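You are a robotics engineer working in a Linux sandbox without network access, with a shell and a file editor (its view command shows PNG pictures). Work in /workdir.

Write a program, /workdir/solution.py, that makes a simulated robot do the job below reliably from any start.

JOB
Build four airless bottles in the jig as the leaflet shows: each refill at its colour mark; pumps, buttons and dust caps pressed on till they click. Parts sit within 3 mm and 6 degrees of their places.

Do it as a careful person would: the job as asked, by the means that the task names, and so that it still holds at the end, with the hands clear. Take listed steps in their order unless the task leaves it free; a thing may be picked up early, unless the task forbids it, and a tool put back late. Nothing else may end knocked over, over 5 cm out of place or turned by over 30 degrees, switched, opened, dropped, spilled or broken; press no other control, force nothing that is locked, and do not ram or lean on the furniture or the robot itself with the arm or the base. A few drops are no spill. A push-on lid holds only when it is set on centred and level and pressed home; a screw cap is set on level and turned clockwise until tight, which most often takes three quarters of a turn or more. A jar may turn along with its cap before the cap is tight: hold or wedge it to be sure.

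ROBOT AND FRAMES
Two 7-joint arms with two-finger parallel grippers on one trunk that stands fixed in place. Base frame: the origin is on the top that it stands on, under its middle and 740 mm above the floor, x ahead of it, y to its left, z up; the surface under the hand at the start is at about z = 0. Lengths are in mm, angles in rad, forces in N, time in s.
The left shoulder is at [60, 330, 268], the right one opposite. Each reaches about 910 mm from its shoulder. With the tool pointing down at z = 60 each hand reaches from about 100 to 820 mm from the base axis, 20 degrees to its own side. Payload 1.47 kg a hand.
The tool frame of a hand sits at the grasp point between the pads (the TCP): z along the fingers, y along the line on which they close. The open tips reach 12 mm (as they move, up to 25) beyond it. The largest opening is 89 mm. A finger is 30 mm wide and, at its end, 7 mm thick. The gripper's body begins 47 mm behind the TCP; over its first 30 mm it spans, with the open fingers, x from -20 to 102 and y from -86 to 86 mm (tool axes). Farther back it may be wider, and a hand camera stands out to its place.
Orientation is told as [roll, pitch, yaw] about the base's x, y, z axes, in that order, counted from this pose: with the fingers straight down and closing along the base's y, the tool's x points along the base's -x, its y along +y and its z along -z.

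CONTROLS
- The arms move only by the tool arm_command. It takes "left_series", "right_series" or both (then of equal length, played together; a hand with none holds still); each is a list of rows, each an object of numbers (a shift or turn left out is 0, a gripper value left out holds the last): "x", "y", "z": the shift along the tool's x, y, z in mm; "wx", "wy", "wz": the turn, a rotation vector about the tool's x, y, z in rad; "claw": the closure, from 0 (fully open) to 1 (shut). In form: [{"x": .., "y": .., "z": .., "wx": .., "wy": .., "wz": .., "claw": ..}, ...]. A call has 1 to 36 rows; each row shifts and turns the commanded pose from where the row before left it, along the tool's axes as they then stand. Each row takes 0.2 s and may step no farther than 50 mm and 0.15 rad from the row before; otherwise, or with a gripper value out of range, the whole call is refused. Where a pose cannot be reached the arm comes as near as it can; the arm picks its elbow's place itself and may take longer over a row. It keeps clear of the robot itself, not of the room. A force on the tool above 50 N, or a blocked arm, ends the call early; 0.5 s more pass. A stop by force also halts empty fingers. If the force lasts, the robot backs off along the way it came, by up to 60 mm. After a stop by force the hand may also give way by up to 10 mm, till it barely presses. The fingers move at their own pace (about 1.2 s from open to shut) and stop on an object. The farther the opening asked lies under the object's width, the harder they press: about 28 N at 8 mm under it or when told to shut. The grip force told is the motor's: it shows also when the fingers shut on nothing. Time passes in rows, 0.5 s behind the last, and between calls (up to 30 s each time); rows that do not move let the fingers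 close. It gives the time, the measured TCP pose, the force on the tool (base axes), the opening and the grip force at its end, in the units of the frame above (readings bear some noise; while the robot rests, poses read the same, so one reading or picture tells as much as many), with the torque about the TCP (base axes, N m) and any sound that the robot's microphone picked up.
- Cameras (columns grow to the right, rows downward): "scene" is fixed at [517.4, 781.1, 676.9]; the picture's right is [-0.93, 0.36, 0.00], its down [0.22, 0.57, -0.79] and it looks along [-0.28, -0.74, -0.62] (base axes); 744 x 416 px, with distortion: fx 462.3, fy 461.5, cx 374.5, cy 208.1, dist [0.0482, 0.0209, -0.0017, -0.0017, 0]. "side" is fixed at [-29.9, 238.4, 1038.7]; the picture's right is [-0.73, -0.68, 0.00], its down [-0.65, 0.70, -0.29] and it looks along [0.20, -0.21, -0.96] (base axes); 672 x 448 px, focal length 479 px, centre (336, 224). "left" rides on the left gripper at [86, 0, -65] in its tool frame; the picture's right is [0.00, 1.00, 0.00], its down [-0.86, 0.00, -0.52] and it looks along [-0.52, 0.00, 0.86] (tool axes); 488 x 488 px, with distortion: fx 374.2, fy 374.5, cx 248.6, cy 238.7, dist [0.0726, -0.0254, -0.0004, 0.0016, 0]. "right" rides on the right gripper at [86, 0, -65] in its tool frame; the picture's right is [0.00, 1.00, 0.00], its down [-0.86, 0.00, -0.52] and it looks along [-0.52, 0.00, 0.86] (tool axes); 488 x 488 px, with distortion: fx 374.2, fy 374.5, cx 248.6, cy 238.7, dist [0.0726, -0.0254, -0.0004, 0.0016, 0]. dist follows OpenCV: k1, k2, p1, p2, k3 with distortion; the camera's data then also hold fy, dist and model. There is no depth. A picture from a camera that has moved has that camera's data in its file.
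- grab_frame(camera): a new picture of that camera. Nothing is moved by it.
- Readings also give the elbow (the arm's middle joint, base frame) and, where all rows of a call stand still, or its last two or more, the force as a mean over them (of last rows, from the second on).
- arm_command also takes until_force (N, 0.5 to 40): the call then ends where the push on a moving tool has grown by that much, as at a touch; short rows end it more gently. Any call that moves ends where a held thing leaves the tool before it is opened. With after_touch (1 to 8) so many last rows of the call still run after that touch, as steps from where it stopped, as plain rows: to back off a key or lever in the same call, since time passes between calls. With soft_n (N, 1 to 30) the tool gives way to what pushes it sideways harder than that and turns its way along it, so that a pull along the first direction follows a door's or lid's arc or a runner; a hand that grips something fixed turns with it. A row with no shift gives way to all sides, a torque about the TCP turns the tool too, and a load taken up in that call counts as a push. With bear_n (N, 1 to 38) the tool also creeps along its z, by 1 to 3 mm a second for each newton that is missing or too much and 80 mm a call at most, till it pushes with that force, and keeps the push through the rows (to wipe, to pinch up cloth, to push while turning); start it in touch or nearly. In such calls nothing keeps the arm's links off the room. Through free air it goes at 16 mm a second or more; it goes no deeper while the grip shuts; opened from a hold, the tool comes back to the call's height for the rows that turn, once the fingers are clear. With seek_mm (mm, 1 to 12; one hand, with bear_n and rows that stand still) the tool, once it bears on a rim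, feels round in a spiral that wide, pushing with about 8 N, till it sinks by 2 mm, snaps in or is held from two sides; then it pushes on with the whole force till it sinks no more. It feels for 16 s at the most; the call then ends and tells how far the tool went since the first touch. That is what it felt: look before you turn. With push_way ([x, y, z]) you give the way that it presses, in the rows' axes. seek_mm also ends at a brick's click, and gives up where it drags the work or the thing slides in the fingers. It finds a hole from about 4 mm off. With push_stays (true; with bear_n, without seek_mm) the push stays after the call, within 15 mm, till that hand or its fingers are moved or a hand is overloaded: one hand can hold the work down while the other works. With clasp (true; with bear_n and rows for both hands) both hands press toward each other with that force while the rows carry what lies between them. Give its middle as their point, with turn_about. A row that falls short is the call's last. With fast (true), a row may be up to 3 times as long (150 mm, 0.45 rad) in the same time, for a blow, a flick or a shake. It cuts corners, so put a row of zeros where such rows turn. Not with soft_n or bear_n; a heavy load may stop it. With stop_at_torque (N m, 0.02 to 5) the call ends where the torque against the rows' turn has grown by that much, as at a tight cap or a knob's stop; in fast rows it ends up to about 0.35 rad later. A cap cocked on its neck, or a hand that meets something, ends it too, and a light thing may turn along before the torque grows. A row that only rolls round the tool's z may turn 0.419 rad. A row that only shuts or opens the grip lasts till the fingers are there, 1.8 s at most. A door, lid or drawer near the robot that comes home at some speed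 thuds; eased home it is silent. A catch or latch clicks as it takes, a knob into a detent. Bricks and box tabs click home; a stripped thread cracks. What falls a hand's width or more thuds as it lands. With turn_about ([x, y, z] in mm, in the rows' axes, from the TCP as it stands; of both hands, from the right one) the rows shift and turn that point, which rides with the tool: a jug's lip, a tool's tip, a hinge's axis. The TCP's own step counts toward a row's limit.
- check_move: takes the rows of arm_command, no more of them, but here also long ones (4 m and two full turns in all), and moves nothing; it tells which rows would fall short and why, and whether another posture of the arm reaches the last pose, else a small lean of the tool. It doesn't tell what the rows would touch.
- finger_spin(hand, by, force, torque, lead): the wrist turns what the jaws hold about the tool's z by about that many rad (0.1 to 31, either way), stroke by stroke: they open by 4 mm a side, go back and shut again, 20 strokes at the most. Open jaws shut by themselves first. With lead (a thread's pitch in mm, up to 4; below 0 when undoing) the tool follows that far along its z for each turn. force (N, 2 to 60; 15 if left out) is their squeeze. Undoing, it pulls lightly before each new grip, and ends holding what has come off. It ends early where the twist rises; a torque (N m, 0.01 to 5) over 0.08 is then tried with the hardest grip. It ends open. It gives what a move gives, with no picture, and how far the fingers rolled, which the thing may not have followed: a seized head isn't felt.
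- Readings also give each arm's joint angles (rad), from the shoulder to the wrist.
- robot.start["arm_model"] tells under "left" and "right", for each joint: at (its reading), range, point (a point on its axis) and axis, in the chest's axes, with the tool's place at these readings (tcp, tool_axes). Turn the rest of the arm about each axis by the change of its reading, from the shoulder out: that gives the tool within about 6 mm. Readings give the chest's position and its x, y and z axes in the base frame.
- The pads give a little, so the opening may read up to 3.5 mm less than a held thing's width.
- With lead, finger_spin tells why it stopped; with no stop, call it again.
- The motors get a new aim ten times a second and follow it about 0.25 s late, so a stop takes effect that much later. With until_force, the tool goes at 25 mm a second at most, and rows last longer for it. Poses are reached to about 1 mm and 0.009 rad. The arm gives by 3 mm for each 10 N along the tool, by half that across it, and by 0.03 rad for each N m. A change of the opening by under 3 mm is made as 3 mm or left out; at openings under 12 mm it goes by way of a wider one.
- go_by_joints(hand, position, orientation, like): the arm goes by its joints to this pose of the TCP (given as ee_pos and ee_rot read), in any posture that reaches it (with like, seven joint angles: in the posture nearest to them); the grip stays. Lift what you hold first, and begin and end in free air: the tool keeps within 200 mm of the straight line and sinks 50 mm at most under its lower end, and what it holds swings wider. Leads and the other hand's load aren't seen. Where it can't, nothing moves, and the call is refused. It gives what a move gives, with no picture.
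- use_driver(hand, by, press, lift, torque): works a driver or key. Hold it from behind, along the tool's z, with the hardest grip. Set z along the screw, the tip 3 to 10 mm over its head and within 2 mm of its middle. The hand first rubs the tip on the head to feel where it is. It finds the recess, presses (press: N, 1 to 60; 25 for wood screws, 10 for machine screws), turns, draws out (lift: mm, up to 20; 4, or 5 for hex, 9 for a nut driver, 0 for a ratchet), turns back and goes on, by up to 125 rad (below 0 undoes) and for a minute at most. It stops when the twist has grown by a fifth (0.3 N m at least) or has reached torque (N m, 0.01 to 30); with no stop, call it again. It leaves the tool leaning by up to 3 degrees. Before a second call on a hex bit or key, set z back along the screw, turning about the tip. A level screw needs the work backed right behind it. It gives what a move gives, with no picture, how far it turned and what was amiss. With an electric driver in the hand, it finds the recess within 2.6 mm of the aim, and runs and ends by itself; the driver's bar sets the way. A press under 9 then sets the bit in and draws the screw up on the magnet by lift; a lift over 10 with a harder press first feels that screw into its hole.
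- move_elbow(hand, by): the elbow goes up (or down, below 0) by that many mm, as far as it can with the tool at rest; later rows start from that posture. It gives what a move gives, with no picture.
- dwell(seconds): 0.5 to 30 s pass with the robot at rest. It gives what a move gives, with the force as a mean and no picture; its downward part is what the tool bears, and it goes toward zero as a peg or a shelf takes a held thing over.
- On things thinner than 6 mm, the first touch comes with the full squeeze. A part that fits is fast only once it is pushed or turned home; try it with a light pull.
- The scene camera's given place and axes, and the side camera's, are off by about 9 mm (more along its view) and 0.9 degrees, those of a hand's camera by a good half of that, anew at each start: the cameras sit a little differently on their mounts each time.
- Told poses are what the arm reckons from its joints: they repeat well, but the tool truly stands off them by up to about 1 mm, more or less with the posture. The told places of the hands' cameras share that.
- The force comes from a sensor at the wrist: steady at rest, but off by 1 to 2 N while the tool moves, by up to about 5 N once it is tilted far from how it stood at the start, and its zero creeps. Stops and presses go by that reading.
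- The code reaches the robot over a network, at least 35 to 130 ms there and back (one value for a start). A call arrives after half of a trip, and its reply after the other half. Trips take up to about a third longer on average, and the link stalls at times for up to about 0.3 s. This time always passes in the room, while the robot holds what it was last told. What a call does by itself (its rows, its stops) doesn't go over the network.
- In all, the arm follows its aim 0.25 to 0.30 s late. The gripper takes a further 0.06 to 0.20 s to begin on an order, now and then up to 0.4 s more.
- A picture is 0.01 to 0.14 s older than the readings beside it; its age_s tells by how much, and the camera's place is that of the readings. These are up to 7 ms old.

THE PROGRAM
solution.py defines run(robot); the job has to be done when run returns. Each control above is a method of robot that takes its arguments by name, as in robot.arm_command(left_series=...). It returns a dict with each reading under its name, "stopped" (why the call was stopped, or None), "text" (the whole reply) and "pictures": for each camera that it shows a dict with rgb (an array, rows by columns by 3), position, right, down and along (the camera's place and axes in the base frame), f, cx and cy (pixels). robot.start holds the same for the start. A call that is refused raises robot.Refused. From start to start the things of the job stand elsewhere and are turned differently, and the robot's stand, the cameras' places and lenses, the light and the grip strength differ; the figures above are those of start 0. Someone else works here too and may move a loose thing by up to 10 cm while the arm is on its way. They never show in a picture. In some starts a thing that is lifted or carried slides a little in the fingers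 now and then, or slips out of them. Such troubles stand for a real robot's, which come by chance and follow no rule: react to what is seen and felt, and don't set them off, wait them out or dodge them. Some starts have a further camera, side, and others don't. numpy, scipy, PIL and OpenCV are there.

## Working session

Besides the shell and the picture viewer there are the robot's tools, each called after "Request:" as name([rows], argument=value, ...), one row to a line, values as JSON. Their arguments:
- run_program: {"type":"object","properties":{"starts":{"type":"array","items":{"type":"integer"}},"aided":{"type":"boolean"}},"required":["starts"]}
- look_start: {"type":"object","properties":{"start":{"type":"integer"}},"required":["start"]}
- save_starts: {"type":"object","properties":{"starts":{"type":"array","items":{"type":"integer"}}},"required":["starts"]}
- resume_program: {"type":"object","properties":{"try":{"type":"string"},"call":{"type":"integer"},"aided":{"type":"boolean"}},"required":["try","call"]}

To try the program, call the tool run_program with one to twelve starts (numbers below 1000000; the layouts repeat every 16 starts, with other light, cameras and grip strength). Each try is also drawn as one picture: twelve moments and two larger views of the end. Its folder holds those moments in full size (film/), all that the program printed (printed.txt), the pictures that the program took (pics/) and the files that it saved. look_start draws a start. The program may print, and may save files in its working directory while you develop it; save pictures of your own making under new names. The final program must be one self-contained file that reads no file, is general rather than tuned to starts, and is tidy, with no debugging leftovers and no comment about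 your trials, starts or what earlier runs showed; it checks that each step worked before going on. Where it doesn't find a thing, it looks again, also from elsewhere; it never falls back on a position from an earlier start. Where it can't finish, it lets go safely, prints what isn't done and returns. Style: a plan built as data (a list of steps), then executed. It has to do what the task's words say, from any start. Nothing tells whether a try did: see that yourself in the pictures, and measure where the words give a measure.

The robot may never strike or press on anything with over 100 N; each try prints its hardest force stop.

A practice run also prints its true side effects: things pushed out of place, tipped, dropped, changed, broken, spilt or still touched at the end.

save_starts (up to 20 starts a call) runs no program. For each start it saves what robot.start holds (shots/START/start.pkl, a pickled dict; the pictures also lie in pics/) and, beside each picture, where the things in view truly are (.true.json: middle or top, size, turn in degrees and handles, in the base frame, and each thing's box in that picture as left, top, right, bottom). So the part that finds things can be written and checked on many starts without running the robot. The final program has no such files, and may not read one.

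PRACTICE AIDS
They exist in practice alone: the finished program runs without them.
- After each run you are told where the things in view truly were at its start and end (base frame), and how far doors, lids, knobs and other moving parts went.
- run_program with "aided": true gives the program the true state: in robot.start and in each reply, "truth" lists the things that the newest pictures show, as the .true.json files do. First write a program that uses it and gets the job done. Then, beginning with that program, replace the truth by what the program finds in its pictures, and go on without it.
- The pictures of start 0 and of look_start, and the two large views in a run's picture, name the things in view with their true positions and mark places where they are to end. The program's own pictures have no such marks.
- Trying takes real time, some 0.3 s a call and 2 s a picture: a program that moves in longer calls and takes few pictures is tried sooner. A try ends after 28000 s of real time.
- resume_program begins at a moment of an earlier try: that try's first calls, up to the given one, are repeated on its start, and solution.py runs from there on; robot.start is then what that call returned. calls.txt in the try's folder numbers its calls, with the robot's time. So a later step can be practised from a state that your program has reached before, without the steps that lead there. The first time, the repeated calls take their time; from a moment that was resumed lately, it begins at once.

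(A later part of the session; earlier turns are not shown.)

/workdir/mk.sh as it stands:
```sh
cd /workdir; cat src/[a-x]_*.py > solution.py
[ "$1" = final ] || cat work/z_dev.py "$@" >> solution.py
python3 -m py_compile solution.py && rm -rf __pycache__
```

```bash
cd /workdir && awk '$2>470 && $2<720' runs/035_start216/calls.txt | awk '{printf "%s:%s:%s ", $1, $2, substr($4,1,4)}' | fold -w 200; echo; sed -n 17,85p src/j_skill.py
```

```text
309:470.7:go_b 310:473.1:go_b 311:473.2:grab 312:474.3:go_b 313:475.5:go_b 314:475.6:grab 315:477.4:go_b 316:477.4:grab 317:478.6:go_b 318:479.6:go_b 319:479.7:grab 320:481.5:go_b 321:481.6:grab 322:4
83.1:go_b 323:483.1:grab 324:484.7:go_b 325:484.8:grab 326:485.9:go_b 327:485.9:grab 328:487.9:go_b 329:488.0:grab 330:497.5:go_b 331:499.0:go_b 332:502.2:go_b 333:504.6:go_b 334:504.7:grab 335:506.5:
go_b 336:507.7:go_b 337:508.9:go_b 338:509.0:grab 339:510.8:go_b 340:513.1:go_b 341:515.4:go_b 342:516.6:go_b 343:516.6:grab 344:519.9:go_b 345:522.6:go_b 346:525.3:go_b 347:528.4:go_b 348:530.7:go_b 
349:530.8:grab 350:532.9:go_b 351:535.2:go_b 352:535.2:grab 353:537.0:go_b 354:538.7:go_b 355:540.4:go_b 356:541.8:go_b 357:543.2:go_b 358:543.3:grab 359:547.9:go_b 360:549.0:go_b 361:550.1:go_b 362:5
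51.2:go_b 363:552.3:go_b 364:553.5:go_b 365:554.7:go_b 366:555.7:go_b 367:556.7:go_b 368:556.7:grab 369:559.4:go_b 370:561.0:go_b 371:562.7:go_b 372:564.3:go_b 373:565.8:go_b 374:567.3:go_b 375:567.4:
grab 376:569.9:go_b 377:571.0:go_b 378:572.7:go_b 379:574.3:go_b 380:575.9:go_b 381:577.5:go_b 382:577.6:grab 383:580.4:go_b 384:582.3:go_b 385:583.4:go_b 386:584.6:go_b 387:586.6:go_b 388:588.6:go_b 
389:590.6:go_b 390:593.0:go_b 391:594.3:go_b 392:595.6:go_b 393:595.6:grab 394:597.8:go_b 395:599.9:go_b 396:600.0:grab 397:602.0:go_b 398:602.1:grab 399:608.9:go_b 400:610.1:go_b 401:611.4:go_b 402:6
12.2:arm_ 403:612.3:grab 404:613.3:arm_ 405:613.4:grab 406:614.2:arm_ 407:619.0:arm_ 408:619.8:arm_ 409:621.5:arm_ 410:623.8:go_b 411:626.0:go_b 412:628.2:go_b 413:630.2:go_b 414:630.3:grab 415:632.5:
go_b 416:632.6:grab 417:634.3:go_b 418:634.3:grab 419:636.1:go_b 420:636.1:grab 421:637.9:go_b 422:637.9:grab 423:640.1:go_b 424:640.1:grab 425:641.5:go_b 426:641.6:grab 427:643.5:go_b 428:643.6:grab 
429:645.0:go_b 430:646.1:go_b 431:646.2:grab 432:648.8:go_b 433:650.4:go_b 434:651.8:go_b 435:654.2:go_b 436:654.3:grab 437:655.6:go_b 438:657.4:go_b 439:657.5:grab 440:659.3:go_b 441:659.3:grab 442:6
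61.2:go_b 443:662.3:go_b 444:662.3:grab 445:664.2:go_b 446:664.2:grab 447:665.7:go_b 448:665.8:grab 449:667.3:go_b 450:667.4:grab 451:668.6:go_b 452:668.7:grab 453:670.7:go_b 454:670.7:grab 455:679.0:
go_b 456:680.5:go_b 457:683.7:go_b 458:686.1:go_b 459:686.2:grab 460:688.7:go_b 461:689.8:go_b 462:689.8:grab 463:691.0:go_b 464:693.1:go_b 465:695.3:go_b 466:697.4:go_b 467:697.4:grab 468:714.1:go_b 
469:716.8:go_b 470:719.5:go_b 
def seat_of(world, shape, hole):
    return Part(shape, place(world.jig, (0, SLOTS[hole], shape.seat)), UP, world.colours[hole] if shape is REFILL else None)


def confirm(arm, part):
    """Measure a loose part anew from where the hand is; returns how far it was off."""
    seen = refit_at_rest(part, [arm.view()], arm.world.loose + arm.world.fitted)
    off = np.linalg.norm(seen.centre - part.centre)
    if seen.score < max(LIKELY, 0.65 * part.score) or off > 6:
        raise Trouble(f"the {part.shape.name} is not where it was seen")
    part.foot, part.axis, part.score = seen.foot, seen.axis, seen.score
    return off


def check_hold(arm):
    if abs(arm.opening - arm.held.width) > 3.5:
        raise Trouble(f"the {arm.held.shape.name} is not in the fingers")


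def let_go(arm, opening, way):
    arm.set_opening(opening)
    arm.held = None
    arm.line(moved(arm.tool, way), 20)


def grasp(move):
    """From above the part, measure it till two looks agree, feel the way down to it and close the fingers."""
    arm, part = move.arm, move.part
    confirm(arm, part)
    for _ in range(4):
        arm.line(moved(part.frame @ move.at_pick, 45 * unit(move.lift)))
        if confirm(arm, part) < 1.6:
            break
    else:
        raise Trouble(f"the {part.shape.name} doesn't keep still")
    target = part.frame @ move.at_pick
    arm.line(moved(target, 40 * unit(move.lift)))
    if arm.feel_to(target) > 2.5:
        raise Trouble(f"the fingers met something on their way to the {part.shape.name}")
    arm.set_opening(part.carried(inverse(arm.tool)).width - SQUEEZE)
    held = part.carried(inverse(arm.tool))
    arm.held = part_at(part.shape, held.centre * [1, 0, 1], unit(held.axis * (EY if abs(held.axis[1]) > 0.7 else 1 - EY)))
    arm.held.colour = part.colour
    check_hold(arm)


def pick(move):
    """Take the part and lift it; if it can't be taken, the hand goes back the way it came."""
    arm = move.arm
    arm.go(move.above_pick)
    arm.set_opening(move.opening)
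    above = arm.tool
    try:
        grasp(move)
    except Trouble:
        let_go(arm, move.opening, above[:3, 3] - arm.tool[:3, 3])
        raise
    arm.world.loose.remove(move.part)
    arm.line(moved(arm.tool, move.lift), 20)
    check_hold(arm)


def measure_hold(arm, seat=None):
    """Look how the part lies in the fingers; returns how far the bottle with this seat stands off its place in the same view."""
    check_hold(arm)
    view, expected, plan = arm.view(), arm.held, outline_plan(arm.held.shape, 2.5)
    points, tangents, weights = bottle_edges(arm.world, seat, view) if seat else (np.empty((0, 3)), np.empty((0, 3)), np.empty(0))
    weights = weights * view.shows(view.project(points))
    view.clear[:] = 1
```

```bash
cd /workdir && cat work/z_res.py; bash mk.sh; cat src/b_kin.py | sed -n 1,62p; cat src/i_grip.py
```

```text
def _run(robot):
    W = World(np.array([188.5945103208802, -320.49957863153094]), np.array([508.5945103208802, 559.500421368469]), np.array([[0.9999993140038762, -0.0011713205267297401, 0.0, 290.11921688065434], [0.00117132052672974, 0.9999993140038763, 0.0, 119.91041709262149], [0.0, 0.0, 0.9999999999999999, 38.0], [0.0, 0.0, 0.0, 1.0]]), np.array([[0.9999997936333697, 0.0006424431633035188, 0.0, 519.6061397681038], [-0.0006424431633035188, 0.9999997936333697, 0.0, 119.94483530777748], [0.0, 0.0, 0.9999999999999999, 0.0], [0.0, 0.0, 0.0, 1.0]]), ['blue', 'yellow', 'green', 'pink']); rig = Rig(robot, W)
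    rig.arms['left'].mount, rig.arms['left'].slack = np.array([[-0.0016765448491372944, -0.8553640944203141, -0.5179801687071471, 82.88918015210774], [0.9999669241130963, -0.005556596329997606, 0.005939269064328794, 6.117179342236207], [-0.00795844420917786, -0.5179530786027112, 0.8553451183772214, -60.810425531088896], [0.0, 0.0, 0.0, 1.0]]), np.array([0.00016660313896799873, -0.0011732821153424512, 0.00024500285620866524, 0.00037548068065870114, 0.001089681110169597, 5.474140976379518e-05, 0.0])
    rig.arms['right'].mount, rig.arms['right'].slack = np.array([[-0.0001581688185583643, -0.8538264896456963, -0.5205134970026546, 86.60195526714836], [0.999994734344248, -0.0018222527131090244, 0.002685270717539686, -1.3448721511164532], [-0.003241262402628243, -0.5205103314316681, 0.8538222819128886, -61.02893039772849], [0.0, 0.0, 0.0, 1.0]]), np.array([-0.00030373944606388903, 0.0007959297833986859, -0.0005975895697449377, -0.0009282801469741053, 0.0007395216997249372, 0.0015148603630384654, 0.0])
    plan = build_plan(); N = 16
    W.fitted = [seat_of(W, *s.arguments) for s in plan[1:N]]
    clear_hands(rig); plan[N].action = plan[N].retry
    for step in plan[N:]:
        if not carry_out(rig, step): print('gave up'); return


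# ---------------------------------------------------------------------------------- the arms' shape
# All of it is given for the right arm, stretched upward on its foot. The left arm is its mirror image.

FOOT = np.array([60.0, -330.0, 0.0])
JOINT_POINTS = np.array([[0, 0, 268], [0, 0, 268], [0, 0, 561], [52.5, 0, 561],
                         [-25, 0, 903.5], [-25, 0, 903.5], [-101, 0, 1000.5]])
TOOL_AT_ZERO = pose(np.diag([-1.0, -1.0, 1.0]), [-101, 0, 1150.4])
JOINT_LOW = np.array([-3.054, -2.024, -3.054, -0.052, -3.054, -1.658, -3.054])
JOINT_HIGH = np.array([3.054, 2.059, 3.054, 3.159, 3.054, 3.106, 3.054])
JOINT_MARGIN = np.array([0.1, 0.1, 0.1, 0.04, 0.1, 0.1, 0.12])
MIRROR = {"right": np.eye(4), "left": np.diag([1.0, -1.0, 1.0, 1.0])}
CAMERA_MOUNT = pose(np.array([[0, 1, 0], [-0.8562, 0, -0.5166], [-0.5166, 0, 0.8562]]).T, [86.3, 0, -64.2])

# Capsules round the links: link, one end, other end, radius.
LINK_CAPSULES = [
    (0, (0, 0, 0), (0, 0, 150), 50), (1, (0, 0, 200), (0, 0, 268), 54),
    (2, (0, 68, 268), (0, 68, 365), 54), (2, (0, 0, 375), (0, 0, 375), 50),
    (3, (0, 0, 440), (5, 0, 500), 46), (3, (52, 32, 561), (52, -40, 561), 52),
    (4, (52, -78, 561), (-20, -68, 648), 50), (4, (-25, -10, 655), (-25, 0, 755), 46),
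    (5, (-25, -25, 800), (-25, -52, 903), 42), (6, (-25, 22, 903), (-101, 0, 913), 46),
    (6, (-62, 0, 950), (-62, 0, 950), 38), (6, (-101, 0, 950), (-101, 0, 985), 44)]


def link_balls():
    balls = []
    for link, a, b, radius in LINK_CAPSULES:
        count = 1 + math.ceil(np.linalg.norm(np.subtract(b, a)) / 45)
        balls += [(link, *centre, radius) for centre in np.linspace(a, b, count)]
    balls = np.array(balls)
    return balls[:, 0].astype(int), balls[:, 1:4], balls[:, 4]


BALL_LINK, BALL_CENTRE, BALL_RADIUS = link_balls()


def tip_reach(opening):
    """How far the fingertips stand beyond the TCP at this opening."""
    return float(np.interp(opening, [0, 15, 35, 50, 62, 75, 89], [24.2, 25, 24.7, 23.2, 21, 17.5, 12]))


def gripper_balls(opening):
    """Balls (x, y, z, radius) in the tool frame that cover the gripper and its camera."""
    tip, half = tip_reach(opening), opening / 2
    knuckle_y = np.interp(opening, [0, 35, 45, 89], [46, 61, 66, 78])
    knuckle_z = np.interp(opening, [0, 35, 45, 89], [-44, -47, -51, -68])
    side = [(x, half + 3.5, tip - back, 4) for x in (-11.5, -4, 4, 11.5) for back in (3.7, 10)]
    side += [(x, half + 6.8, tip - back, 7.5) for x in (-8, 0, 8) for back in (19, 32)]
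    side += [(0, half + 11, tip - 44, 12),
             (0, (half + 11 + knuckle_y) / 2, (tip - 44 + knuckle_z) / 2, 12), (0, knuckle_y, knuckle_z, 13)]
    side += [(x, y, -58, 14) for x in (-11, 11) for y in (14, 42)]
    side += [(0, 29, -80, 31), (0, 22, -115, 37), (-47, 8, -93, 17), (-47, 8, -111, 17)]
    middle = [(96, 0, -84, 24), (66, 0, -106, 13), (48, 0, -118, 13)]
    return np.array(side + [(x, -y, z, r) for x, y, z, r in side] + middle, float)


def axis_turns(index, angles):
    """Rotation matrices about z (even joints) or y (odd joints)."""
    cos, sin = np.cos(angles), np.sin(angles)
    out = np.tile(np.eye(3), (len(angles), 1, 1))
    i, j = (0, 1) if index % 2 == 0 else (2, 0)


# ------------------------------------------------------------------------------- choosing the grip

PAD_HALF_WIDTH, PAD_LENGTH = 15.0, 39.0
GRIP_FROM = {SHELL: 52, REFILL: 59, PUMP: 4, BUTTON: 4.5, CAP: 14}      # the fingers stay above this height of a part
FREE_FALL = {REFILL: 13.0}      # a refill is let go this far above its seat, where the fingers meet the shell
ROLLS = np.array([pose(turn(roll * UP)) for roll in np.linspace(0, 2 * np.pi, 24, endpoint=False)])


@dataclass
class Move:
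    """How a part gets to a goal: the tool in the part's frame, the way up from there, and the postures above both ends."""
    arm: Arm
    part: Part
    goal: Part
    opening: float
    at_pick: np.ndarray
    lift: np.ndarray
    above_pick: np.ndarray
    above_goal: np.ndarray


def bearing(shape, grip):
    """The length along which the pads touch a part with the tool at this place in its frame."""
    x, _, z = place(inverse(grip), np.arange(0.5, shape.bands[0][2])[:, None] * UP).T
    tip = tip_reach(2 * shape.radius)
    return ((abs(x) < PAD_HALF_WIDTH) & (z < tip) & (z > tip - PAD_LENGTH)).sum()


def grips(shape, pitches, anywhere):
    """Places of the tool in a part's frame at these pitches from its axis, the better ones first."""
    top, tip, found = shape.bands[0][2], tip_reach(2 * shape.radius), []
    lows = {GRIP_FROM[shape], max(top / 2 - 12, 2), 2} if anywhere else {GRIP_FROM[shape]}
    for (rank, pitch), low, depth, aside in itertools.product(enumerate(pitches), lows, (10, 5, 2), (0, 8, -8)):
        if abs(pitch) > 0.7 and aside or abs(pitch) < 0.1 and depth < 10:
            continue
        height = low + depth * abs(math.cos(pitch)) + PAD_HALF_WIDTH * abs(math.sin(pitch)) - aside * math.sin(pitch)
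        axes = tool_axes(0, pitch)
        grip = pose(axes, (height if abs(pitch) < 1.6 else top - height) * UP - (tip - depth) * axes[:, 2] + aside * axes[:, 0])
        if bearing(shape, grip) >= 6:
            found.append((rank + 25 / bearing(shape, grip) + 1.5 / depth + 0.3 * abs(aside), grip))
    return [grip for _, grip in sorted(found, key=lambda option: option[0])]


def corner_grips(shape):
    """Places of the tool in a part's frame at which only a corner of each pad reaches past its axis, the better ones first."""
    top, tip, found = shape.bands[0][2], tip_reach(2 * shape.radius), []
    for pitch, overlap, height in itertools.product(np.arange(-2.7, 2.8, 0.2), (9, 6, 3.5),
                                                    np.linspace(2, top - 2, 2 + int(top // 10))):
        axes = tool_axes(0, pitch)
        corner = axes @ (math.copysign(PAD_HALF_WIDTH, math.sin(2 * pitch)), 0, tip)
        grip = pose(axes, height * UP - math.copysign(overlap, pitch) * EX - corner)
        if abs(pitch) > 0.4 and bearing(shape, grip) >= 7:
            found.append((25 / bearing(shape, grip) + 6 / overlap + 0.5 * (pitch < 0), grip))
    return [grip for _, grip in sorted(found, key=lambda option: option[0])]


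def lengthwise_grips(shape):
    """Places of the tool in a part's frame from which the fingers close on its two ends."""
    axes = [np.column_stack([-side * EY, side * UP, -EX]) for side in (1, -1)]
    return [pose(axis, shape.height / 2 * UP + (tip_reach(shape.height) - depth) * EX) for depth in (7, 4, 1) for axis in axes]


def ways_up(rig, part):
    """The shifts that lift the part clear of all else without scraping: straight up, then slanting ones."""
    rise = CRUISE + 10 - min(part.foot[2], part.at(part.shape.height)[2]) + part.shape.radius * (not part.upright)
    rims = np.vstack([circle(part.at(height), part.axis, radius, 12)[0]
                      for radius, low, high in part.shape.bands for height in (low, (low + high) / 2, high)])
    ways = [rise * (UP + slant * turn(yaw * UP) @ EX) for slant in (0.4, 0.8) for yaw in np.arange(8) * np.pi / 4]
    gaps = [rig.world.gap(rims + np.linspace(0, 1, 25)[:, None, None] ** 2 * way, [part]) for way in ways]
    return [rise * UP] + [way for way, gap in zip(ways, gaps) if (gap > np.minimum(gap[0] - 1, 4)).all()]


def approaches(arm, frames, load, ways=(CRUISE * UP,), near=None):
    """The best few of these tool poses that can be come to in a straight line, as (index, cost, shift, posture to begin in)."""
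    room, options = arm.world.room_for(frames, load), []
    costs = 6 / (2 + np.clip(room, 0, 12)) + frames[:, 2, 2]
    for i in sorted(np.flatnonzero(room > 0), key=lambda i: costs[i] + 0.3 * arm.random.uniform())[:40]:
        outward = unit(UP - frames[i, :3, 2]) + 0.3 * unit((frames[i, :3, 3] - place(MIRROR[arm.hand], FOOT)) * [1, 1, 0])
        if found := arm.approach(frames[i], [ways[0], *sorted(ways[1:], key=lambda way: angle(way, outward))[:3]], load, near):
            options.append((i, costs[i] + found[0], *found[1:]))
        if len(options) == 8:
            break
    return sorted(options, key=lambda option: option[1])


def plan_move(rig, part, goals, choices, twists=ROLLS):
    """The best move to one of the goals with the first of these grips that allows one, or None. Failed grips are struck off."""
    ways = ways_up(rig, part)
    while choices and goals:
        for spare in rig.care.spares:
            if move := move_with(rig, part, goals, twists, choices[0], spare, ways):
                return move
        del choices[0]
    return None


def move_with(rig, part, goals, twists, grip, spare, ways):
    """The best move with this grip, from any side of the part, to a goal with one of these twists about its axis; or None."""
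    picks = part.frame @ ROLLS @ grip
    width = part.carried(inverse(picks[0])).width
    opening = min(width + spare, WIDEST)
    load = gripper_balls(opening)
    picks = picks[(rig.world.room_for(picks, gripper_balls(width), [part]) > 0) & (rig.world.room_for(picks, load) > 0)]
    if not len(picks) or rig.world.room_for(np.concatenate([goal.frame @ ROLLS @ grip for goal in goals]), load).max() <= 0:
        return None
    moves = []
    for arm in rig.arms.values():
        change_of_arms = 0.7 * (abs(arm.other.posture - arm.other.rest).max() > 0.1)
        for i, pick_cost, lift, above_pick in approaches(arm, picks, load, ways)[:1 if len(twists) > 1 else None]:
            at_pick = inverse(part.frame) @ picks[i]
            drops = np.concatenate([goal.frame @ twists @ at_pick for goal in goals])
            for j, drop_cost, _, above_goal in approaches(arm, drops, load, near=above_pick)[:1]:
                moves.append((pick_cost + drop_cost + change_of_arms,
                              Move(arm, part, goals[j // len(twists)], opening, at_pick, lift, above_pick, above_goal)))
    for _, move in sorted(moves, key=lambda option: option[0])[:4]:
        arm, laden = move.arm, np.vstack([gripper_balls(width), part.carried(inverse(part.frame @ move.at_pick)).balls()])
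        if arm.route(arm.posture, move.above_pick, arm.load(), 150) and arm.route(move.above_pick, move.above_goal, laden, 150):
            return move
    return None


def open_spots(world, part):
    """A few places on the mat with room all round, the roomiest and handiest first."""
    cells = floor_cells(world, world.mat_low + 45, world.mat_high - 60)[::8, ::8].reshape(-1, 3) + MAT_TOP * UP
    others = [other.gap(cells + 10 * UP) for other in world.loose if other is not part]
    room = np.min(others + [box_gap(cells + 10 * UP, *box) for box in world.boxes()], 0)
    from_foot = np.hypot(cells[:, 0] - FOOT[0], abs(cells[:, 1]) + FOOT[1])
    merit = np.minimum(room, 90) - 0.06 * np.linalg.norm(cells - part.centre, axis=1) - 0.3 * np.maximum(300 - from_foot, 0)
    spots = []
    for i in np.argsort(-merit):
        if room[i] > part.shape.radius + 25 and len(spots) < 5 and all(np.linalg.norm(cells[i] - spot) > 70 for spot in spots):
            spots.append(cells[i])
    return spots


def resting_places(world, part, tilt, drop=0.0):
    """The part at the open spots, tilted this far from upright to various sides, and raised by drop."""
    axes = [turn(yaw * UP) @ turn(tilt * EY) @ UP for yaw in (YAWS[::2] if tilt else [0])]
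    middles = [(spot * [1, 1, 0], axis) for spot in open_spots(world, part) for axis in axes]
    return [part_at(part.shape, middle + (resting_height(part.shape, middle, axis[None, None], world).item() + drop) * UP,
                    axis) for middle, axis in middles]


def plan_seating(rig, part, seat, twists=ROLLS):
    """A move to the seat. A plain cylinder has to stand first, as only then do its ends show for sure."""
    if part.shape.plain and part.axis[2] < 0.7:
        return None
    goal = Part(part.shape, seat.at(FREE_FALL.get(part.shape, 0)), UP)
    return plan_move(rig, part, [goal], grips(part.shape, (0, 0.2, -0.2, 0.4, -0.4, 0.6), False), twists)


def plan_standing_up(rig, part):
    """A move that sets the part down upright, or else so little tilted that it rights itself."""
    safe_tilt = 0.5 * math.atan2(2 * part.shape.radius, part.shape.height)
    choices = grips(part.shape, (0, 0.4, -0.4, 0.8, 0.95, 0.65, 1.05, -0.7), True)
    return (plan_move(rig, part, resting_places(rig.world, part, 0), choices)
            or plan_move(rig, part, resting_places(rig.world, part, safe_tilt, 2),
                         grips(part.shape, safe_tilt + np.array([0.8, 0.95, 0.6]), True)))


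def plan_laying_down(rig, part):
    """A move that lays the part where it can be stood up from."""
    world, loose = rig.world, rig.world.loose
    for drop in (0, 4):
        goals = resting_places(world, part, np.pi / 2, drop)
        choices = (grips(part.shape, (1.57, 1.25, 1.9, 2.2, 2.45, 0.9, 1.75, 2.05, -1.25, -1.9, -2.3, -0.9), True)
                   + lengthwise_grips(part.shape))
        choices += corner_grips(part.shape) if rig.care.by_corners else []
        for _ in range(5):
            if not (move := plan_move(rig, part, goals, choices)):
                break
            laid = move.goal.carried(pose(origin=-drop * UP))
            world.loose = [laid if other is part else other for other in loose]
            onward, world.loose = plan_standing_up(rig, laid), loose
            if onward:
                return move
            goals.remove(move.goal)
    return None


def next_move(rig, parts, seat):
    """The next move that brings one of these parts toward the seat, and whether it ends there."""
    for rig.care in (AMPLE, NARROW, TIGHT):
        for part in parts:
            if move := plan_seating(rig, part, seat):
                return move, True
        for planner, part in itertools.product((plan_standing_up, plan_laying_down), parts):
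            if move := planner(rig, part):
                return move, False
    crowding = [other for other in rig.world.loose if other not in parts
                and min(np.linalg.norm(other.centre - part.centre) for part in parts) < 85]
    for planner, other in itertools.product((plan_standing_up, plan_laying_down), crowding):
        if move := planner(rig, other):
            return move, False
    raise Trouble(f"no {seat.shape.name} can be reached")
```

Request:
run_program(starts=[216])

```text
start 216: the program ran to its end; ended at 1387 s after 887 calls; force stops 0; side effects: none; picture: runs/036_start216/film.png
truly, at the start (base frame, mm): outer shell middle [219.0, 421.0, 47.0], turned -16.0 degrees; serum refill middle [318.0, 348.0, 50.0], turned 36.0 degrees; outer shell middle [310.0, 219.0, 47.0], turned -72.0 degrees; serum refill middle [164.0, 376.0, 50.0], turned -50.0 degrees; outer shell middle [378.0, 182.0, 47.0], turned -137.0 degrees; serum refill middle [424.0, 339.0, 50.0], turned 100.0 degrees; outer shell middle [222.0, 285.0, 47.0], turned -132.0 degrees; serum refill middle [274.0, 345.0, 50.0], turned -90.0 degrees; airless pump middle [121.0, 156.0, 23.0], turned 15.0 degrees; push button middle [149.0, 92.0, 19.0], turned -99.0 degrees; dust cap middle [105.0, -49.0, 16.0], turned -90.0 degrees; airless pump middle [353.0, -18.0, 28.0], turned 5.0 degrees; push button middle [294.0, -252.0, 19.0], turned -104.0 degrees; dust cap middle [320.0, -162.0, 27.0], turned -3.0 degrees; airless pump middle [414.0, -13.0, 28.0], turned 140.0 degrees; push button middle [277.0, -325.0, 19.0], turned 162.0 degrees
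truly, at the end (base frame, mm): outer shell middle [241.0, 163.0, 53.0], turned -31.0 degrees; serum refill middle [318.0, 348.0, 50.0], turned 36.0 degrees; outer shell middle [240.0, 39.0, 53.0], turned -57.0 degrees; serum refill middle [164.0, 376.0, 50.0], turned -50.0 degrees; outer shell middle [240.0, -23.0, 53.0], turned -166.0 degrees; serum refill middle [240.0, 39.0, 60.0], turned -4.0 degrees; outer shell middle [240.0, 101.0, 53.0], turned -148.0 degrees; serum refill middle [241.0, -23.0, 60.0], turned -148.0 degrees; airless pump middle [121.0, 156.0, 23.0], turned 15.0 degrees; push button middle [149.0, 92.0, 19.0], turned -99.0 degrees; dust cap middle [105.0, -49.0, 16.0], turned -90.0 degrees; airless pump middle [353.0, -18.0, 28.0], turned 5.0 degrees; push button middle [294.0, -252.0, 19.0], turned -104.0 degrees; dust cap middle [320.0, -162.0, 27.0], turned -3.0 degrees; airless pump middle [414.0, -13.0, 28.0], turned 140.0 degrees; push button middle [277.0, -325.0, 19.0], turned 162.0 degrees
fit the refill of bottle 3: the fingers met something on their way to the refill
fit the refill of bottle 3: the fingers met something on their way to the refill
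fit the refill of bottle 3: the fingers met something on their way to the refill
fit the refill of bottle 3: the fingers met something on their way to the refill
fit the refill of bottle 3: the fingers met something on their way to the refill
fit the refill of bottle 3: the fingers met something on their way to the refill
Not done: fit the refill of bottle 3; fit the refill of bottle 4; fit the pump of bottle 1; fit the pump of bottle 2; fit the pump of bottle 3; fit the pump of bottle 4; fit the button of bottle 1; fit the button of bottle 2; fit the button of bottle 3; fit the button of bottle 4; fit the dust cap of bottle 1; fit the dust cap of bottle 2; fit the dust cap of bottle 3; fit the dust cap of bottle 4
```

```bash
cd /workdir; ls runs/036_start216; n=$(grep -n "met something" runs/036_start216/out.txt | head -1 | cut -d: -f1); sed -n "$((n-16)),$((n+2))p" runs/036_start216/out.txt | cut -c1-260; grep -n -B4 "! pick" runs/036_start216/out.txt | grep -v "^--" | cut -c1-220 | tail -26; grep "> pick Move(.* refill" runs/036_start216/out.txt | cut -c1-260
```

```text
calls.txt
film
film.png
go.pkl
log.pkl
out.txt
pics
printed.txt
solution.py
[ 243  369.4]  < check_seat None  0.1s
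[ 243  369.4] < fit_part None  0.7s
[ 243  369.4] > fit_part  refill 2
[ 243  369.4]  > choose_move  refill[240.9 100.8  59.6]green(0.00)
[ 243  369.4]  < choose_move [Move(left refill[165.  375.7  49.6]green(0.87) -> refill[240.9 100.8  72.6](0.00) pitch 11 open 44.1 toolz [-0.17  0.1  -0.98]) True]  5.6s
[ 243  369.4]  > pick Move(left refill[165.  375.7  49.6]green(0.87) -> refill[240.9 100.8  72.6](0.00) pitch 11 open 44.1 toolz [-0.17  0.1  -0.98])
[ 246  378.7]       . l 1  [205.1 374.3 191.6] F [ 0.4 -0.5  0.5] w 43.7   
[ 246  378.7]   > confirm left refill[165.  375.7  49.6]green(0.87)
[ 247  378.7]   < confirm 0.94 refill[165.4 374.9  49.6]green(0.85) 0.1s
[ 248  379.8]       . l 2  [185.2 372.7 137.7] F [ 0.2 -0.4  0.4] w 43.7   
[ 248  379.8]   > confirm left refill[165.4 374.9  49.6]green(0.85)
[ 249  379.8]   < confirm 0.22 refill[165.6 374.9  49.6]green(0.82) 0.1s
[ 250  380.7]       . l 1  [183.2 373.2 134.1] F [ 0.2 -0.3  0.6] w 43.7   
[ 251  385.5]       . l 21 {'until_force': 4.0} [170.8 372.6 100.5] F [-0.1 -0.4  0.5] w 43.7   
[ 252  386.3]       . l 1  [170.8 372.6 100.5] F [-0.1 -0.4  0.5] w 43.7   
[ 253  387.9]       . l 5  [204.7 373.7 191.2] F [ 0.2 -0.4  0.4] w 43.7   
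[ 253  387.9]  ! pick Trouble the fingers met something on their way to the refill 
[ 253  387.9] ! fit_part Trouble the fingers met something on their way to the refill 
[ 255  392.4] > fit_part_after_mishap  refill 2
280:[ 253  387.9]  ! pick Trouble the fingers met something on their way to the refill 
333-[ 348  543.6]       . l 1  [183.2 373.2 134. ] F [ 0.  -0.3  0.9] w 43.7   
334-[ 349  548.3]       . l 21 {'until_force': 4.0} [170.2 372.7  99.7] F [ 0.  -0.3  0.6] w 43.7   
335-[ 350  549.1]       . l 1  [170.2 372.7  99.7] F [ 0.  -0.3  0.7] w 43.7   
336-[ 351  550.9]       . l 5  [205.3 373.2 191.6] F [ 0.2 -0.1  0.4] w 43.7   
337:[ 351  550.9]   ! pick Trouble the fingers met something on their way to the refill 
396-[ 508  804.9]       . l 1  [183.1 373.7 134.3] F [ 0.2 -0.2  0.7] w 43.7   
397-[ 509  809.7]       . l 21 {'until_force': 4.0} [170.6 372.3 101. ] F [ 0.  -0.3  0.7] w 43.7   
398-[ 510  810.5]       . l 1  [170.6 372.3 101. ] F [ 0.  -0.3  0.7] w 43.7   
399-[ 511  812.9]       . l 5  [204.8 374.9 189.8] F [ 0.2 -0.3  0.7] w 43.7   
400:[ 511  812.9]   ! pick Trouble the fingers met something on their way to the refill 
461-[ 634  991.4]       . l 1  [183.5 373.7 133.1] F [ 0.7  0.4 -0.1] w 43.7   
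462-[ 635  996.2]       . l 21 {'until_force': 4.0} [170.9 372.9  98.7] F [0.8 0.6 0.3] w 43.7   
463-[ 636  997.0]       . l 1  [170.9 372.8  98.7] F [0.9 0.5 0.4] w 43.7   
464-[ 637  998.8]       . l 6  [207.5 373.  194.2] F [0.6 0.1 0.3] w 43.7   
465:[ 637  998.8]   ! pick Trouble the fingers met something on their way to the refill 
526-[ 760 1177.5]       . l 1  [183.6 373.4 133.8] F [0.8 0.4 0.3] w 43.7   
527-[ 761 1182.3]       . l 21 {'until_force': 4.0} [170.1 372.8 100.6] F [0.7 0.3 0.9] w 43.7   
528-[ 762 1183.1]       . l 1  [170.1 372.8 100.7] F [0.7 0.4 0.8] w 43.7   
529-[ 763 1185.5]       . l 5  [205.7 374.2 190.8] F [0.5 0.5 0.6] w 43.7   
530:[ 763 1185.5]   ! pick Trouble the fingers met something on their way to the refill 
584-[ 877 1374.8]       . l 1  [183.6 373.1 133.5] F [0.9 0.2 0.8] w 43.7   
585-[ 878 1379.6]       . l 21 {'until_force': 4.0} [170.1 372.6  99.5] F [0.8 0.4 0.7] w 43.7   
586-[ 879 1380.4]       . l 1  [170.1 372.6  99.6] F [0.7 0.5 0.6] w 43.7   
587-[ 880 1382.8]       . l 5  [206.2 373.9 192. ] F [0.7 0.5 0.5] w 43.7   
588:[ 880 1382.8]   ! pick Trouble the fingers met something on their way to the refill 
[ 202  308.7]  > pick Move(left refill[274.8 344.8  49.6]blue(0.89) -> refill[240.8 -23.2  72.6](0.00) pitch 0 open 44.1 toolz [ 0.  0. -1.])
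[ 224  341.0]  > pick Move(left refill[424.7 338.9  49.6]yellow(0.86) -> refill[240.9  38.8  72.6](0.00) pitch 0 open 44.1 toolz [ 0.  0. -1.])
[ 243  369.4]  > pick Move(left refill[165.  375.7  49.6]green(0.87) -> refill[240.9 100.8  72.6](0.00) pitch 11 open 44.1 toolz [-0.17  0.1  -0.98])
[ 340  531.1]   > pick Move(left refill[164.8 375.9  49.6]green(0.85) -> refill[240.9 100.8  72.6](0.00) pitch 11 open 44.1 toolz [-0.17  0.1  -0.98])
[ 500  792.6]   > pick Move(left refill[164.8 375.9  49.6]green(0.82) -> refill[240.9 100.8  72.6](0.00) pitch 11 open 44.1 toolz [-0.17  0.1  -0.98])
[ 626  976.9]   > pick Move(left refill[164.9 375.9  49.6]green(0.79) -> refill[240.9 100.8  72.6](0.00) pitch 11 open 44.1 toolz [-0.17  0.1  -0.98])
[ 752 1165.3]   > pick Move(left refill[164.7 376.   49.6]green(0.82) -> refill[240.9 100.8  72.6](0.00) pitch 11 open 44.1 toolz [-0.17  0.1  -0.98])
[ 869 1363.2]   > pick Move(left refill[164.9 375.9  49.6]green(0.85) -> refill[240.9 100.8  72.6](0.00) pitch 11 open 44.1 toolz [-0.17  0.1  -0.98])
```

```bash
cd /workdir && cat work/env.py; awk '$2>700 && $2<900' runs/035_start216/calls.txt | awk '{printf "%s:%s:%s ", $1, $2, substr($4,1,2)}' | fold -w 200; echo; cat src/h_look.py; sed -n 63,150p src/b_kin.py
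```

```text
import sys,glob,pickle,time,json
for f in sorted(glob.glob('/workdir/src/[a-x]_*.py')): exec(compile(open(f).read(),f,'exec'))
np.set_printoptions(suppress=True,precision=2,linewidth=170)
class FakeRobot:
    def __init__(s,r): s.start=r
def views_of(L,W=None):
    rig=Rig(FakeRobot(L[0][2]),W); V=[]
    for tag,h,r,p in L:
        rig.state=dict(r); v=View(p,rig.arms[h]); v.tag=tag; v.read=r; V.append(v)
    return rig.arms,V
def load(s):
    lo,L=pickle.load(open(sorted(glob.glob(f'/workdir/runs/00[5-7]_start{s}/log.pkl'))[-1],'rb'))
    return (lo,)+views_of(L)
def truth(s):
    T={}
    for f in glob.glob(f'/workdir/shots/{s%16}/pics/*.true.json'):
        for t in json.load(open(f))['things']: T[(t['name'],tuple(t['centre']))]=t
    return list(T.values())
def montage(ims,cols,path='/workdir/work/m.png'):
    H=max(i.shape[0] for i in ims); W=max(i.shape[1] for i in ims); rows=(len(ims)+cols-1)//cols
    M=np.zeros((rows*H,cols*W,3),np.uint8)
    for k,i in enumerate(ims): M[k//cols*H:k//cols*H+i.shape[0],k%cols*W:k%cols*W+i.shape[1]]=i
    cv2.imwrite(path,M[:,:,::-1])
STARTS=[s for s in range(16) if glob.glob(f'/workdir/runs/00[5-7]_start{s}/log.pkl')]
def setup(s):
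    import os
    lo,arms,V=load(s); c=f'/workdir/work/cache{s}.pkl'
    if os.path.exists(c):
        d,m,order=pickle.load(open(c,'rb')); W=World(*d)
        for h in m: arms[h].mount,arms[h].slack=m[h]
        for v in V: v.follow_calibration()
    else:
        J,order=find_jig(V); W=World(lo,lo+MAT_SIZE,calibrate(V,J,order)); measure_mat(V,W); print(s,'leaflet',measure_leaflet(V,W),W.leaflet[:3,3]-W.jig[:3,3],rotvec(W.leaflet[:3,:3]),W.mat_low-W.jig[:2,3],W.mat_high-W.jig[:2,3])
        pickle.dump(((W.mat_low,W.mat_high,W.jig,W.leaflet),{h:(a.mount,a.slack) for h,a in arms.items()},order),open(c,'wb'))
    return W,arms,V
def crop(v,parts,c,half=45,size=240,draw=True,gamma=0.7):
    px=v.project(np.array(c,float)); h=half*v.focal[0]/np.linalg.norm(v.eye-c); k=size/(2*h)
    M=np.array([[k,0,size/2-k*px[0]],[0,k,size/2-k*px[1]]]); im=cv2.warpAffine((255*(v.rgb/255.)**gamma).astype(np.uint8),M,(size,size),flags=cv2.INTER_CUBIC)
    for p,col in zip(parts if draw else [],[(255,0,0),(0,255,255),(255,255,0),(255,0,255)]*9):
        pts,t,w=visible_edges(p,v,outline_plan(p.shape,3),[])
        for q in v.project(pts[w>.15])@M[:,:2].T+M[:,2]: cv2.circle(im,(int(round(q[0])),int(round(q[1]))),0,col,1)
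    return im
def unpk(p): return None if p is None else Part(SHAPES[p[0]],*p[1:])
def run_views(d,pick=lambda l:True):
    """views of a logged run, with the run's calibration"""
    d=d if d.startswith('/') else sorted(glob.glob(f'/workdir/runs/{d}*'))[-1]
    L,w,m=pickle.load(open(d+'/log.pkl','rb')); W=World(*w); rig=Rig(FakeRobot(L[0]['state']),W); V=[]
    for h in m: rig.arms[h].mount,rig.arms[h].slack=m[h]
    files=[f for f in sorted(glob.glob(d+'/pics/*.png'),key=lambda f:int(f.split('/')[-1].split('_')[0])) if not f.split('/')[-1].startswith('000')]
    for l,f in zip(L,files):
        if not pick(l): continue
        rig.state=dict(l['state']); v=View(dict(l['cam'],rgb=cv2.imread(f)[:,:,::-1]),rig.arms[l['hand']]); v.log=l; v.n=l['n']; v.file=f; V.append(v)
    return W,rig,V
def restore(W,rig,v):
    l=v.log; rig.state=dict(l['state']); W.loose=[unpk(p) for p in l['loose']]; W.fitted=[unpk(p) for p in l['fitted']]; v.arm.held=unpk(l['held'])
468:714.1:go 469:716.8:go 470:719.5:go 471:721.6:go 472:723.4:go 473:725.1:go 474:727.1:go 475:729.4:go 476:731.2:go 477:732.8:go 478:737.9:go 479:739.4:go 480:740.9:go 481:743.4:go 482:745.6:go 483:7
47.6:go 484:747.7:gr 485:750.0:go 486:750.0:gr 487:751.7:go 488:751.8:gr 489:753.5:go 490:753.6:gr 491:755.3:go 492:755.4:gr 493:757.5:go 494:757.6:gr 495:758.8:go 496:759.1:gr 497:761.0:go 498:761.0:
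gr 499:762.5:go 500:763.6:go 501:763.7:gr 502:765.4:go 503:766.9:go 504:769.0:go 505:770.3:go 506:772.7:go 507:772.8:gr 508:774.0:go 509:775.9:go 510:775.9:gr 511:777.7:go 512:777.8:gr 513:779.7:go 51
4:780.7:go 515:780.8:gr 516:782.6:go 517:782.7:gr 518:784.2:go 519:784.2:gr 520:785.8:go 521:785.9:gr 522:787.8:go 523:787.8:gr 524:789.8:go 525:789.9:gr 526:798.9:go 527:800.5:go 528:802.9:go 529:806
.1:go 530:806.1:gr 531:808.2:go 532:809.6:go 533:809.6:gr 534:811.4:go 535:812.9:go 536:815.1:go 537:817.2:go 538:817.3:gr 539:820.5:go 540:823.2:go 541:825.9:go 542:828.2:go 543:830.5:go 544:830.6:gr
 545:832.6:go 546:834.5:go 547:835.8:go 548:835.8:gr 549:837.5:go 550:839.2:go 551:840.9:go 552:842.5:go 553:844.0:go 554:844.0:gr 555:848.6:go 556:849.7:go 557:850.8:go 558:851.9:go 559:853.2:go 560:
854.3:go 561:855.5:go 562:856.7:go 563:857.8:go 564:859.0:go 565:859.0:gr 566:861.2:go 567:862.7:go 568:864.4:go 569:865.6:go 570:866.8:go 571:868.1:go 572:868.2:gr 573:871.5:go 574:872.5:go 575:873.5
:go 576:874.5:go 577:874.6:gr 578:891.3:go 579:893.0:go 580:895.1:go 581:896.1:go 582:897.8:go 583:899.4:go 


# ------------------------------------------------------------------------------------ looking round

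STRAIGHT_DOWN = 0.54        # the tool's tilt at which its camera looks straight down
JIG_VIEWS = ((0, 0.1, 270), (1.0, 0.5, 200), (2.1, -0.1, 230), (3.1, 0.3, 320),
             (-2.1, 0.1, 190), (-1.0, -0.1, 300), (-1.6, 0.5, 260))
# Where to look, from the mat's corner: as a rule, and farther afield.
SURVEYS = (((0, 160, 320), (40, 200, 360, 520, 680, 840)),
           ((-90, 70, 230, 390), (-70, 80, 225, 370, 510, 655, 800, 950)))


def look(arm, spot, distance, tilts=(STRAIGHT_DOWN, 0.25, 0.0, -0.25), yaws=YAWS):
    """A list with a view of the spot at the first of these tilts that the arm can reach; empty if there is none."""
    for tilt in tilts:
        frames = [pose(tool_axes(yaw, tilt)) for yaw in yaws]
        try:
            arm.reach([moved(frame, spot - place(frame @ CAMERA_MOUNT, (0, 0, distance))) for frame in frames], 3.0)
        except NoWay:
            continue
        return [arm.view()]
    return []


def arms_near(rig, spot):
    return [rig.arms[hand] for hand in (HANDS if spot[1] > 0 else HANDS[::-1])]


def views_round(rig, spot, facing=EX):
    """Yields slanting views of a spot from ever new sides, the first two along this direction and against it."""
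    views, first = [], math.atan2(facing[1], facing[0])
    for yaw, arm in itertools.product(first + np.array([0, 3.14, 1.57, -1.57, 0.8, -0.8, 2.35, -2.35]), arms_near(rig, spot)):
        if all(angle(view.frame[:3, 0], turn(yaw * UP) @ EY) > 0.45 for view in views):
            for view in look(arm, spot, 210, (-0.25, -0.05, 0.15), (yaw - 0.3, yaw, yaw + 0.3)):
                views.append(view)
                yield view


def look_round(rig, spot, facing=EX, count=3):
    return list(itertools.islice(views_round(rig, spot, facing), count))


def find_nozzle(rig, button):
    """The angle of a button's nozzle in its frame, or None if it doesn't show from any side."""
    best = (0.18, None)
    for view in views_round(rig, button.centre):
        best = max(best, nozzle_in(button, view, rig.world.loose), key=lambda dot_seen: dot_seen[0])
        if best[0] > 0.3:
            break
    return best[1]


def survey(rig, arm, grid=SURVEYS[0]):
    """Views from above of this arm's side of the mat."""
    spots = [np.array([*(rig.world.mat_low + (x, y)), MAT_TOP]) for i, y in enumerate(grid[1]) for x in grid[0][::(-1) ** i]]
    return [view for spot in spots if arms_near(rig, spot)[0] is arm for view in look(arm, spot, 330) or look(arm, spot, 420)]


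def measure_workplace(rig):
    """Find the jig, calibrate the cameras on it, measure the mat and the leaflet; returns the views taken."""
    world, views, right = rig.world, [], rig.arms["right"]
    centres, radii, _ = right.balls(right.posture, right.load())
    free_to = (centres[0, :, 1] - ball_margin(radii)).min() - 2     # the wall can't be nearer than the arm stands
    world.mat_low = np.minimum(world.mat_low, (np.inf, free_to + ROOM_RIGHT))
    for arm in rig.arms.values():
        arm.park()
    for spot in ((260, 120, 0), (260, -120, 0), (340, 200, 0), (180, 60, 0), (340, -200, 0), (260, 350, 0), (260, -350, 0)):
        views += look(arms_near(rig, spot)[0], spot, 450)
        if found := find_jig(views):
            break
    else:
        raise Trouble("the jig is not to be seen")
    world.jig, world.colours = found
    world.mat_low = world.jig[:2, 3] - JIG_ON_MAT
    world.mat_high = world.mat_low + MAT_SIZE
    for arm in arms_near(rig, spot):
        for yaw, tilt, distance in JIG_VIEWS:
            views += look(arm, world.jig[:3, 3], distance, (tilt,), (yaw - 0.3, yaw, yaw + 0.3))
        views += survey(rig, arm)
    world.jig = calibrate(views, world.jig, world.colours)
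    measure_mat(views, world)
    measure_leaflet(views, world)
    return views


def missing_shapes(world):
    parts = world.loose + world.fitted
    short = [shape for shape in SHAPES if sum(part.shape is shape for part in parts) < len(SLOTS)]
    return short or [REFILL] * (not set(COLOURS) <= {part.colour for part in parts})


def take_stock(rig, views):
    """Note the loose parts that these views show, with a closer look at whatever is doubtful or doesn't stand upright."""
    world = rig.world
    world.loose, rest = find_parts(views, world, world.fitted)
    for part in [part for part in world.loose if part.score < SURE or not part.upright]:
        review(rig, part.centre, look_round(rig, part.centre, part.axis) + views_of_spot(views, part.centre, 2))
    for spot in [lump.mean(0) + 15 * UP for lump in sorted(rest, key=len, reverse=True)[:8]]:
        if missing_shapes(world):
            review(rig, spot, look_round(rig, spot) + views_of_spot(views, spot, 2))


def search_jig(rig, seat):
    """Look whether the part for this seat has fallen onto the jig, or sits askew on its bottle."""
    world = rig.world
    views = [view for y in (-70, 70) for view in look_round(rig, place(world.jig, (0, y, 15)), world.jig[:3, 0], 2)]
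    views += [view for y in (-70, 70)
              for view in look(arms_near(rig, place(world.jig, (0, y, 0)))[0], place(world.jig, (0, y, 0)), 280)]
    perched = find_on_seat(seat, look_round(rig, seat.centre), world)
    spots = place(world.jig, [(x, y, 0) for x in range(-63, 50, 28) for y in range(-140, 141, 28)])
    if part := find_by_outline(views, world, seat.shape, spots):
        world.loose.append(part)
    elif perched and perched.foot[2] > seat.foot[2] + 2:
        world.loose.append(perched)


def search_leaflet(rig, shape, views):
    """Look whether a part of this shape has rolled against the leaflet: in these views, then more closely."""
    world = rig.world
    if glimpse := find_by_outline(views, world, shape, place(world.leaflet, [(-8, y, 0) for y in range(-210, 211, 28)]), LIKELY):
        views = look_round(rig, glimpse.centre) + views_of_spot(views, glimpse.centre, 2)
        if part := find_by_outline(views, world, shape, [glimpse.centre]):
            world.loose.append(part)


def review(rig, spot, views, reach=30):
    """Replace what is noted near this spot by what these views show there."""
    world = rig.world
    others = [part for part in world.loose if np.linalg.norm((part.centre - spot)[:2]) > reach]
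    found, _ = find_parts(views, world, others + world.fitted, spot[:2] - reach - 25, spot[:2] + reach + 25, ALL_RESTS)
    world.loose = others + found
    out[:, i, i], out[:, j, j], out[:, j, i], out[:, i, j] = cos, cos, sin, -sin
    return out


def link_frames(hand, postures):
    """For each posture, the motions of the foot and the seven links away from the stretched pose."""
    postures = np.atleast_2d(postures)
    frames = np.empty((len(postures), 8, 4, 4))
    frames[:, 0] = MIRROR[hand] @ pose(origin=FOOT)
    for i, point in enumerate(JOINT_POINTS):
        joint = np.tile(np.eye(4), (len(postures), 1, 1))
        joint[:, :3, :3] = axis_turns(i, postures[:, i])
        joint[:, :3, 3] = point - joint[:, :3, :3] @ point
        frames[:, i + 1] = frames[:, i] @ joint
    return frames


def tool_poses(hand, frames):
    return frames[:, 7] @ TOOL_AT_ZERO @ MIRROR[hand]


def tool_pose(hand, posture):
    return tool_poses(hand, link_frames(hand, posture))[0]


def tool_error(hand, joints, slack):
    """Where the tool truly stands in its told frame when the joints are off their readings by slack."""
    told, true = tool_poses(hand, link_frames(hand, [joints, joints + slack]))
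    return inverse(told) @ true


def postures_for(hand, target):
    """Postures within the joint limits that reach the target, one set for each angle of the last joint."""
    last = pose(origin=-FOOT) @ MIRROR[hand] @ target @ MIRROR[hand] @ inverse(TOOL_AT_ZERO)
    q7 = np.tile(np.arange(-2.92, 2.93, 0.04), 2)
    wrist_axes = last[:3, :3] @ axis_turns(6, -q7)
    reach = place(last, JOINT_POINTS[6]) - wrist_axes @ (JOINT_POINTS[6] - JOINT_POINTS[5]) - JOINT_POINTS[0]
    upper, fore = JOINT_POINTS[3] - JOINT_POINTS[0], JOINT_POINTS[5] - JOINT_POINTS[3]
    bend = ((reach ** 2).sum(1) - upper @ upper - fore @ fore) / (2 * np.linalg.norm(upper) * np.linalg.norm(fore))
    q4 = angle(upper, fore) + np.arccos(np.clip(bend, -1, 1))
    elbow = axis_turns(3, q4)
    line, line_now, hinge = unit(upper + elbow @ fore), unit(reach), wrist_axes[:, :, 1]
    along = (elbow[:, :, 2] * line).sum(1)
    aside = elbow[:, :, 2] - along[:, None] * line
    hinge_along = (hinge * line_now).sum(1)
    hinge_aside = hinge - hinge_along[:, None] * line_now
    cos = -along * hinge_along / np.maximum(np.linalg.norm(aside, axis=1) * np.linalg.norm(hinge_aside, axis=1), 1e-9)
    sin = np.sqrt(np.clip(1 - cos ** 2, 0, 1)) * np.repeat([1, -1], len(q7) // 2)
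    aside_now = cos[:, None] * unit(hinge_aside) + sin[:, None] * np.cross(line_now, unit(hinge_aside))
    arm = (np.stack([line_now, aside_now, np.cross(line_now, aside_now)], 2)
           @ np.stack([line, unit(aside), np.cross(line, unit(aside))], 1))
    wrist = (arm @ elbow).transpose(0, 2, 1) @ wrist_axes
    found = np.column_stack([
        np.arctan2(arm[:, 1, 2], arm[:, 0, 2]), np.arccos(np.clip(arm[:, 2, 2], -1, 1)), np.arctan2(arm[:, 2, 1], -arm[:, 2, 0]),
        q4, np.arctan2(-wrist[:, 0, 1], wrist[:, 1, 1]), np.arctan2(-wrist[:, 2, 0], wrist[:, 2, 2]), q7])
    found = found[(bend < 0.985) & (bend > -1) & (abs(cos) <= 1)]
    flipped = found * [1, -1, 1, 1, 1, 1, 1] - np.pi * np.sign(found) * [1, 0, 1, 0, 0, 0, 0]
    found = np.vstack([found, flipped])
    return found[within_limits(found)]


def within_limits(postures, share=1.0):
    return ((postures > JOINT_LOW + share * JOINT_MARGIN) & (postures < JOINT_HIGH - share * JOINT_MARGIN)).all(-1)


def follow(hand, posture, target):
    """The postures passed when the tool goes straight to the target with least joint motion; None if it can't."""
    start = tool_pose(hand, posture)
    length = np.linalg.norm(target[:3, 3] - start[:3, 3]) + 200 * np.linalg.norm(rotvec(start[:3, :3].T @ target[:3, :3]))
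    count, path = max(1, math.ceil(length / 12)), [np.array(posture, float)]
    handed = np.linalg.det(MIRROR[hand])
    for i in range(1, count + 1):
        aim, q = between(start, target, i / count), path[-1]
        for _ in range(2):
            frames = link_frames(hand, q)
            now = tool_poses(hand, frames)[0]
            axes = handed * np.array([frames[0, j, :3, 2 - j % 2] for j in range(7)])
            points = np.array([place(frames[0, j], JOINT_POINTS[j]) for j in range(7)])
            jacobian = np.vstack([np.cross(axes, now[:3, 3] - points).T, 200 * axes.T])
            error = np.r_[aim[:3, 3] - now[:3, 3], 200 * rotvec(aim[:3, :3] @ now[:3, :3].T)]
            q = q + jacobian.T @ np.linalg.solve(jacobian @ jacobian.T + 4 * np.eye(6), error)
        if np.linalg.norm(error) > 4 or not within_limits(q, 0.3) or abs(q - path[-1]).max() > 0.3:
            return None
        path.append(q)
```

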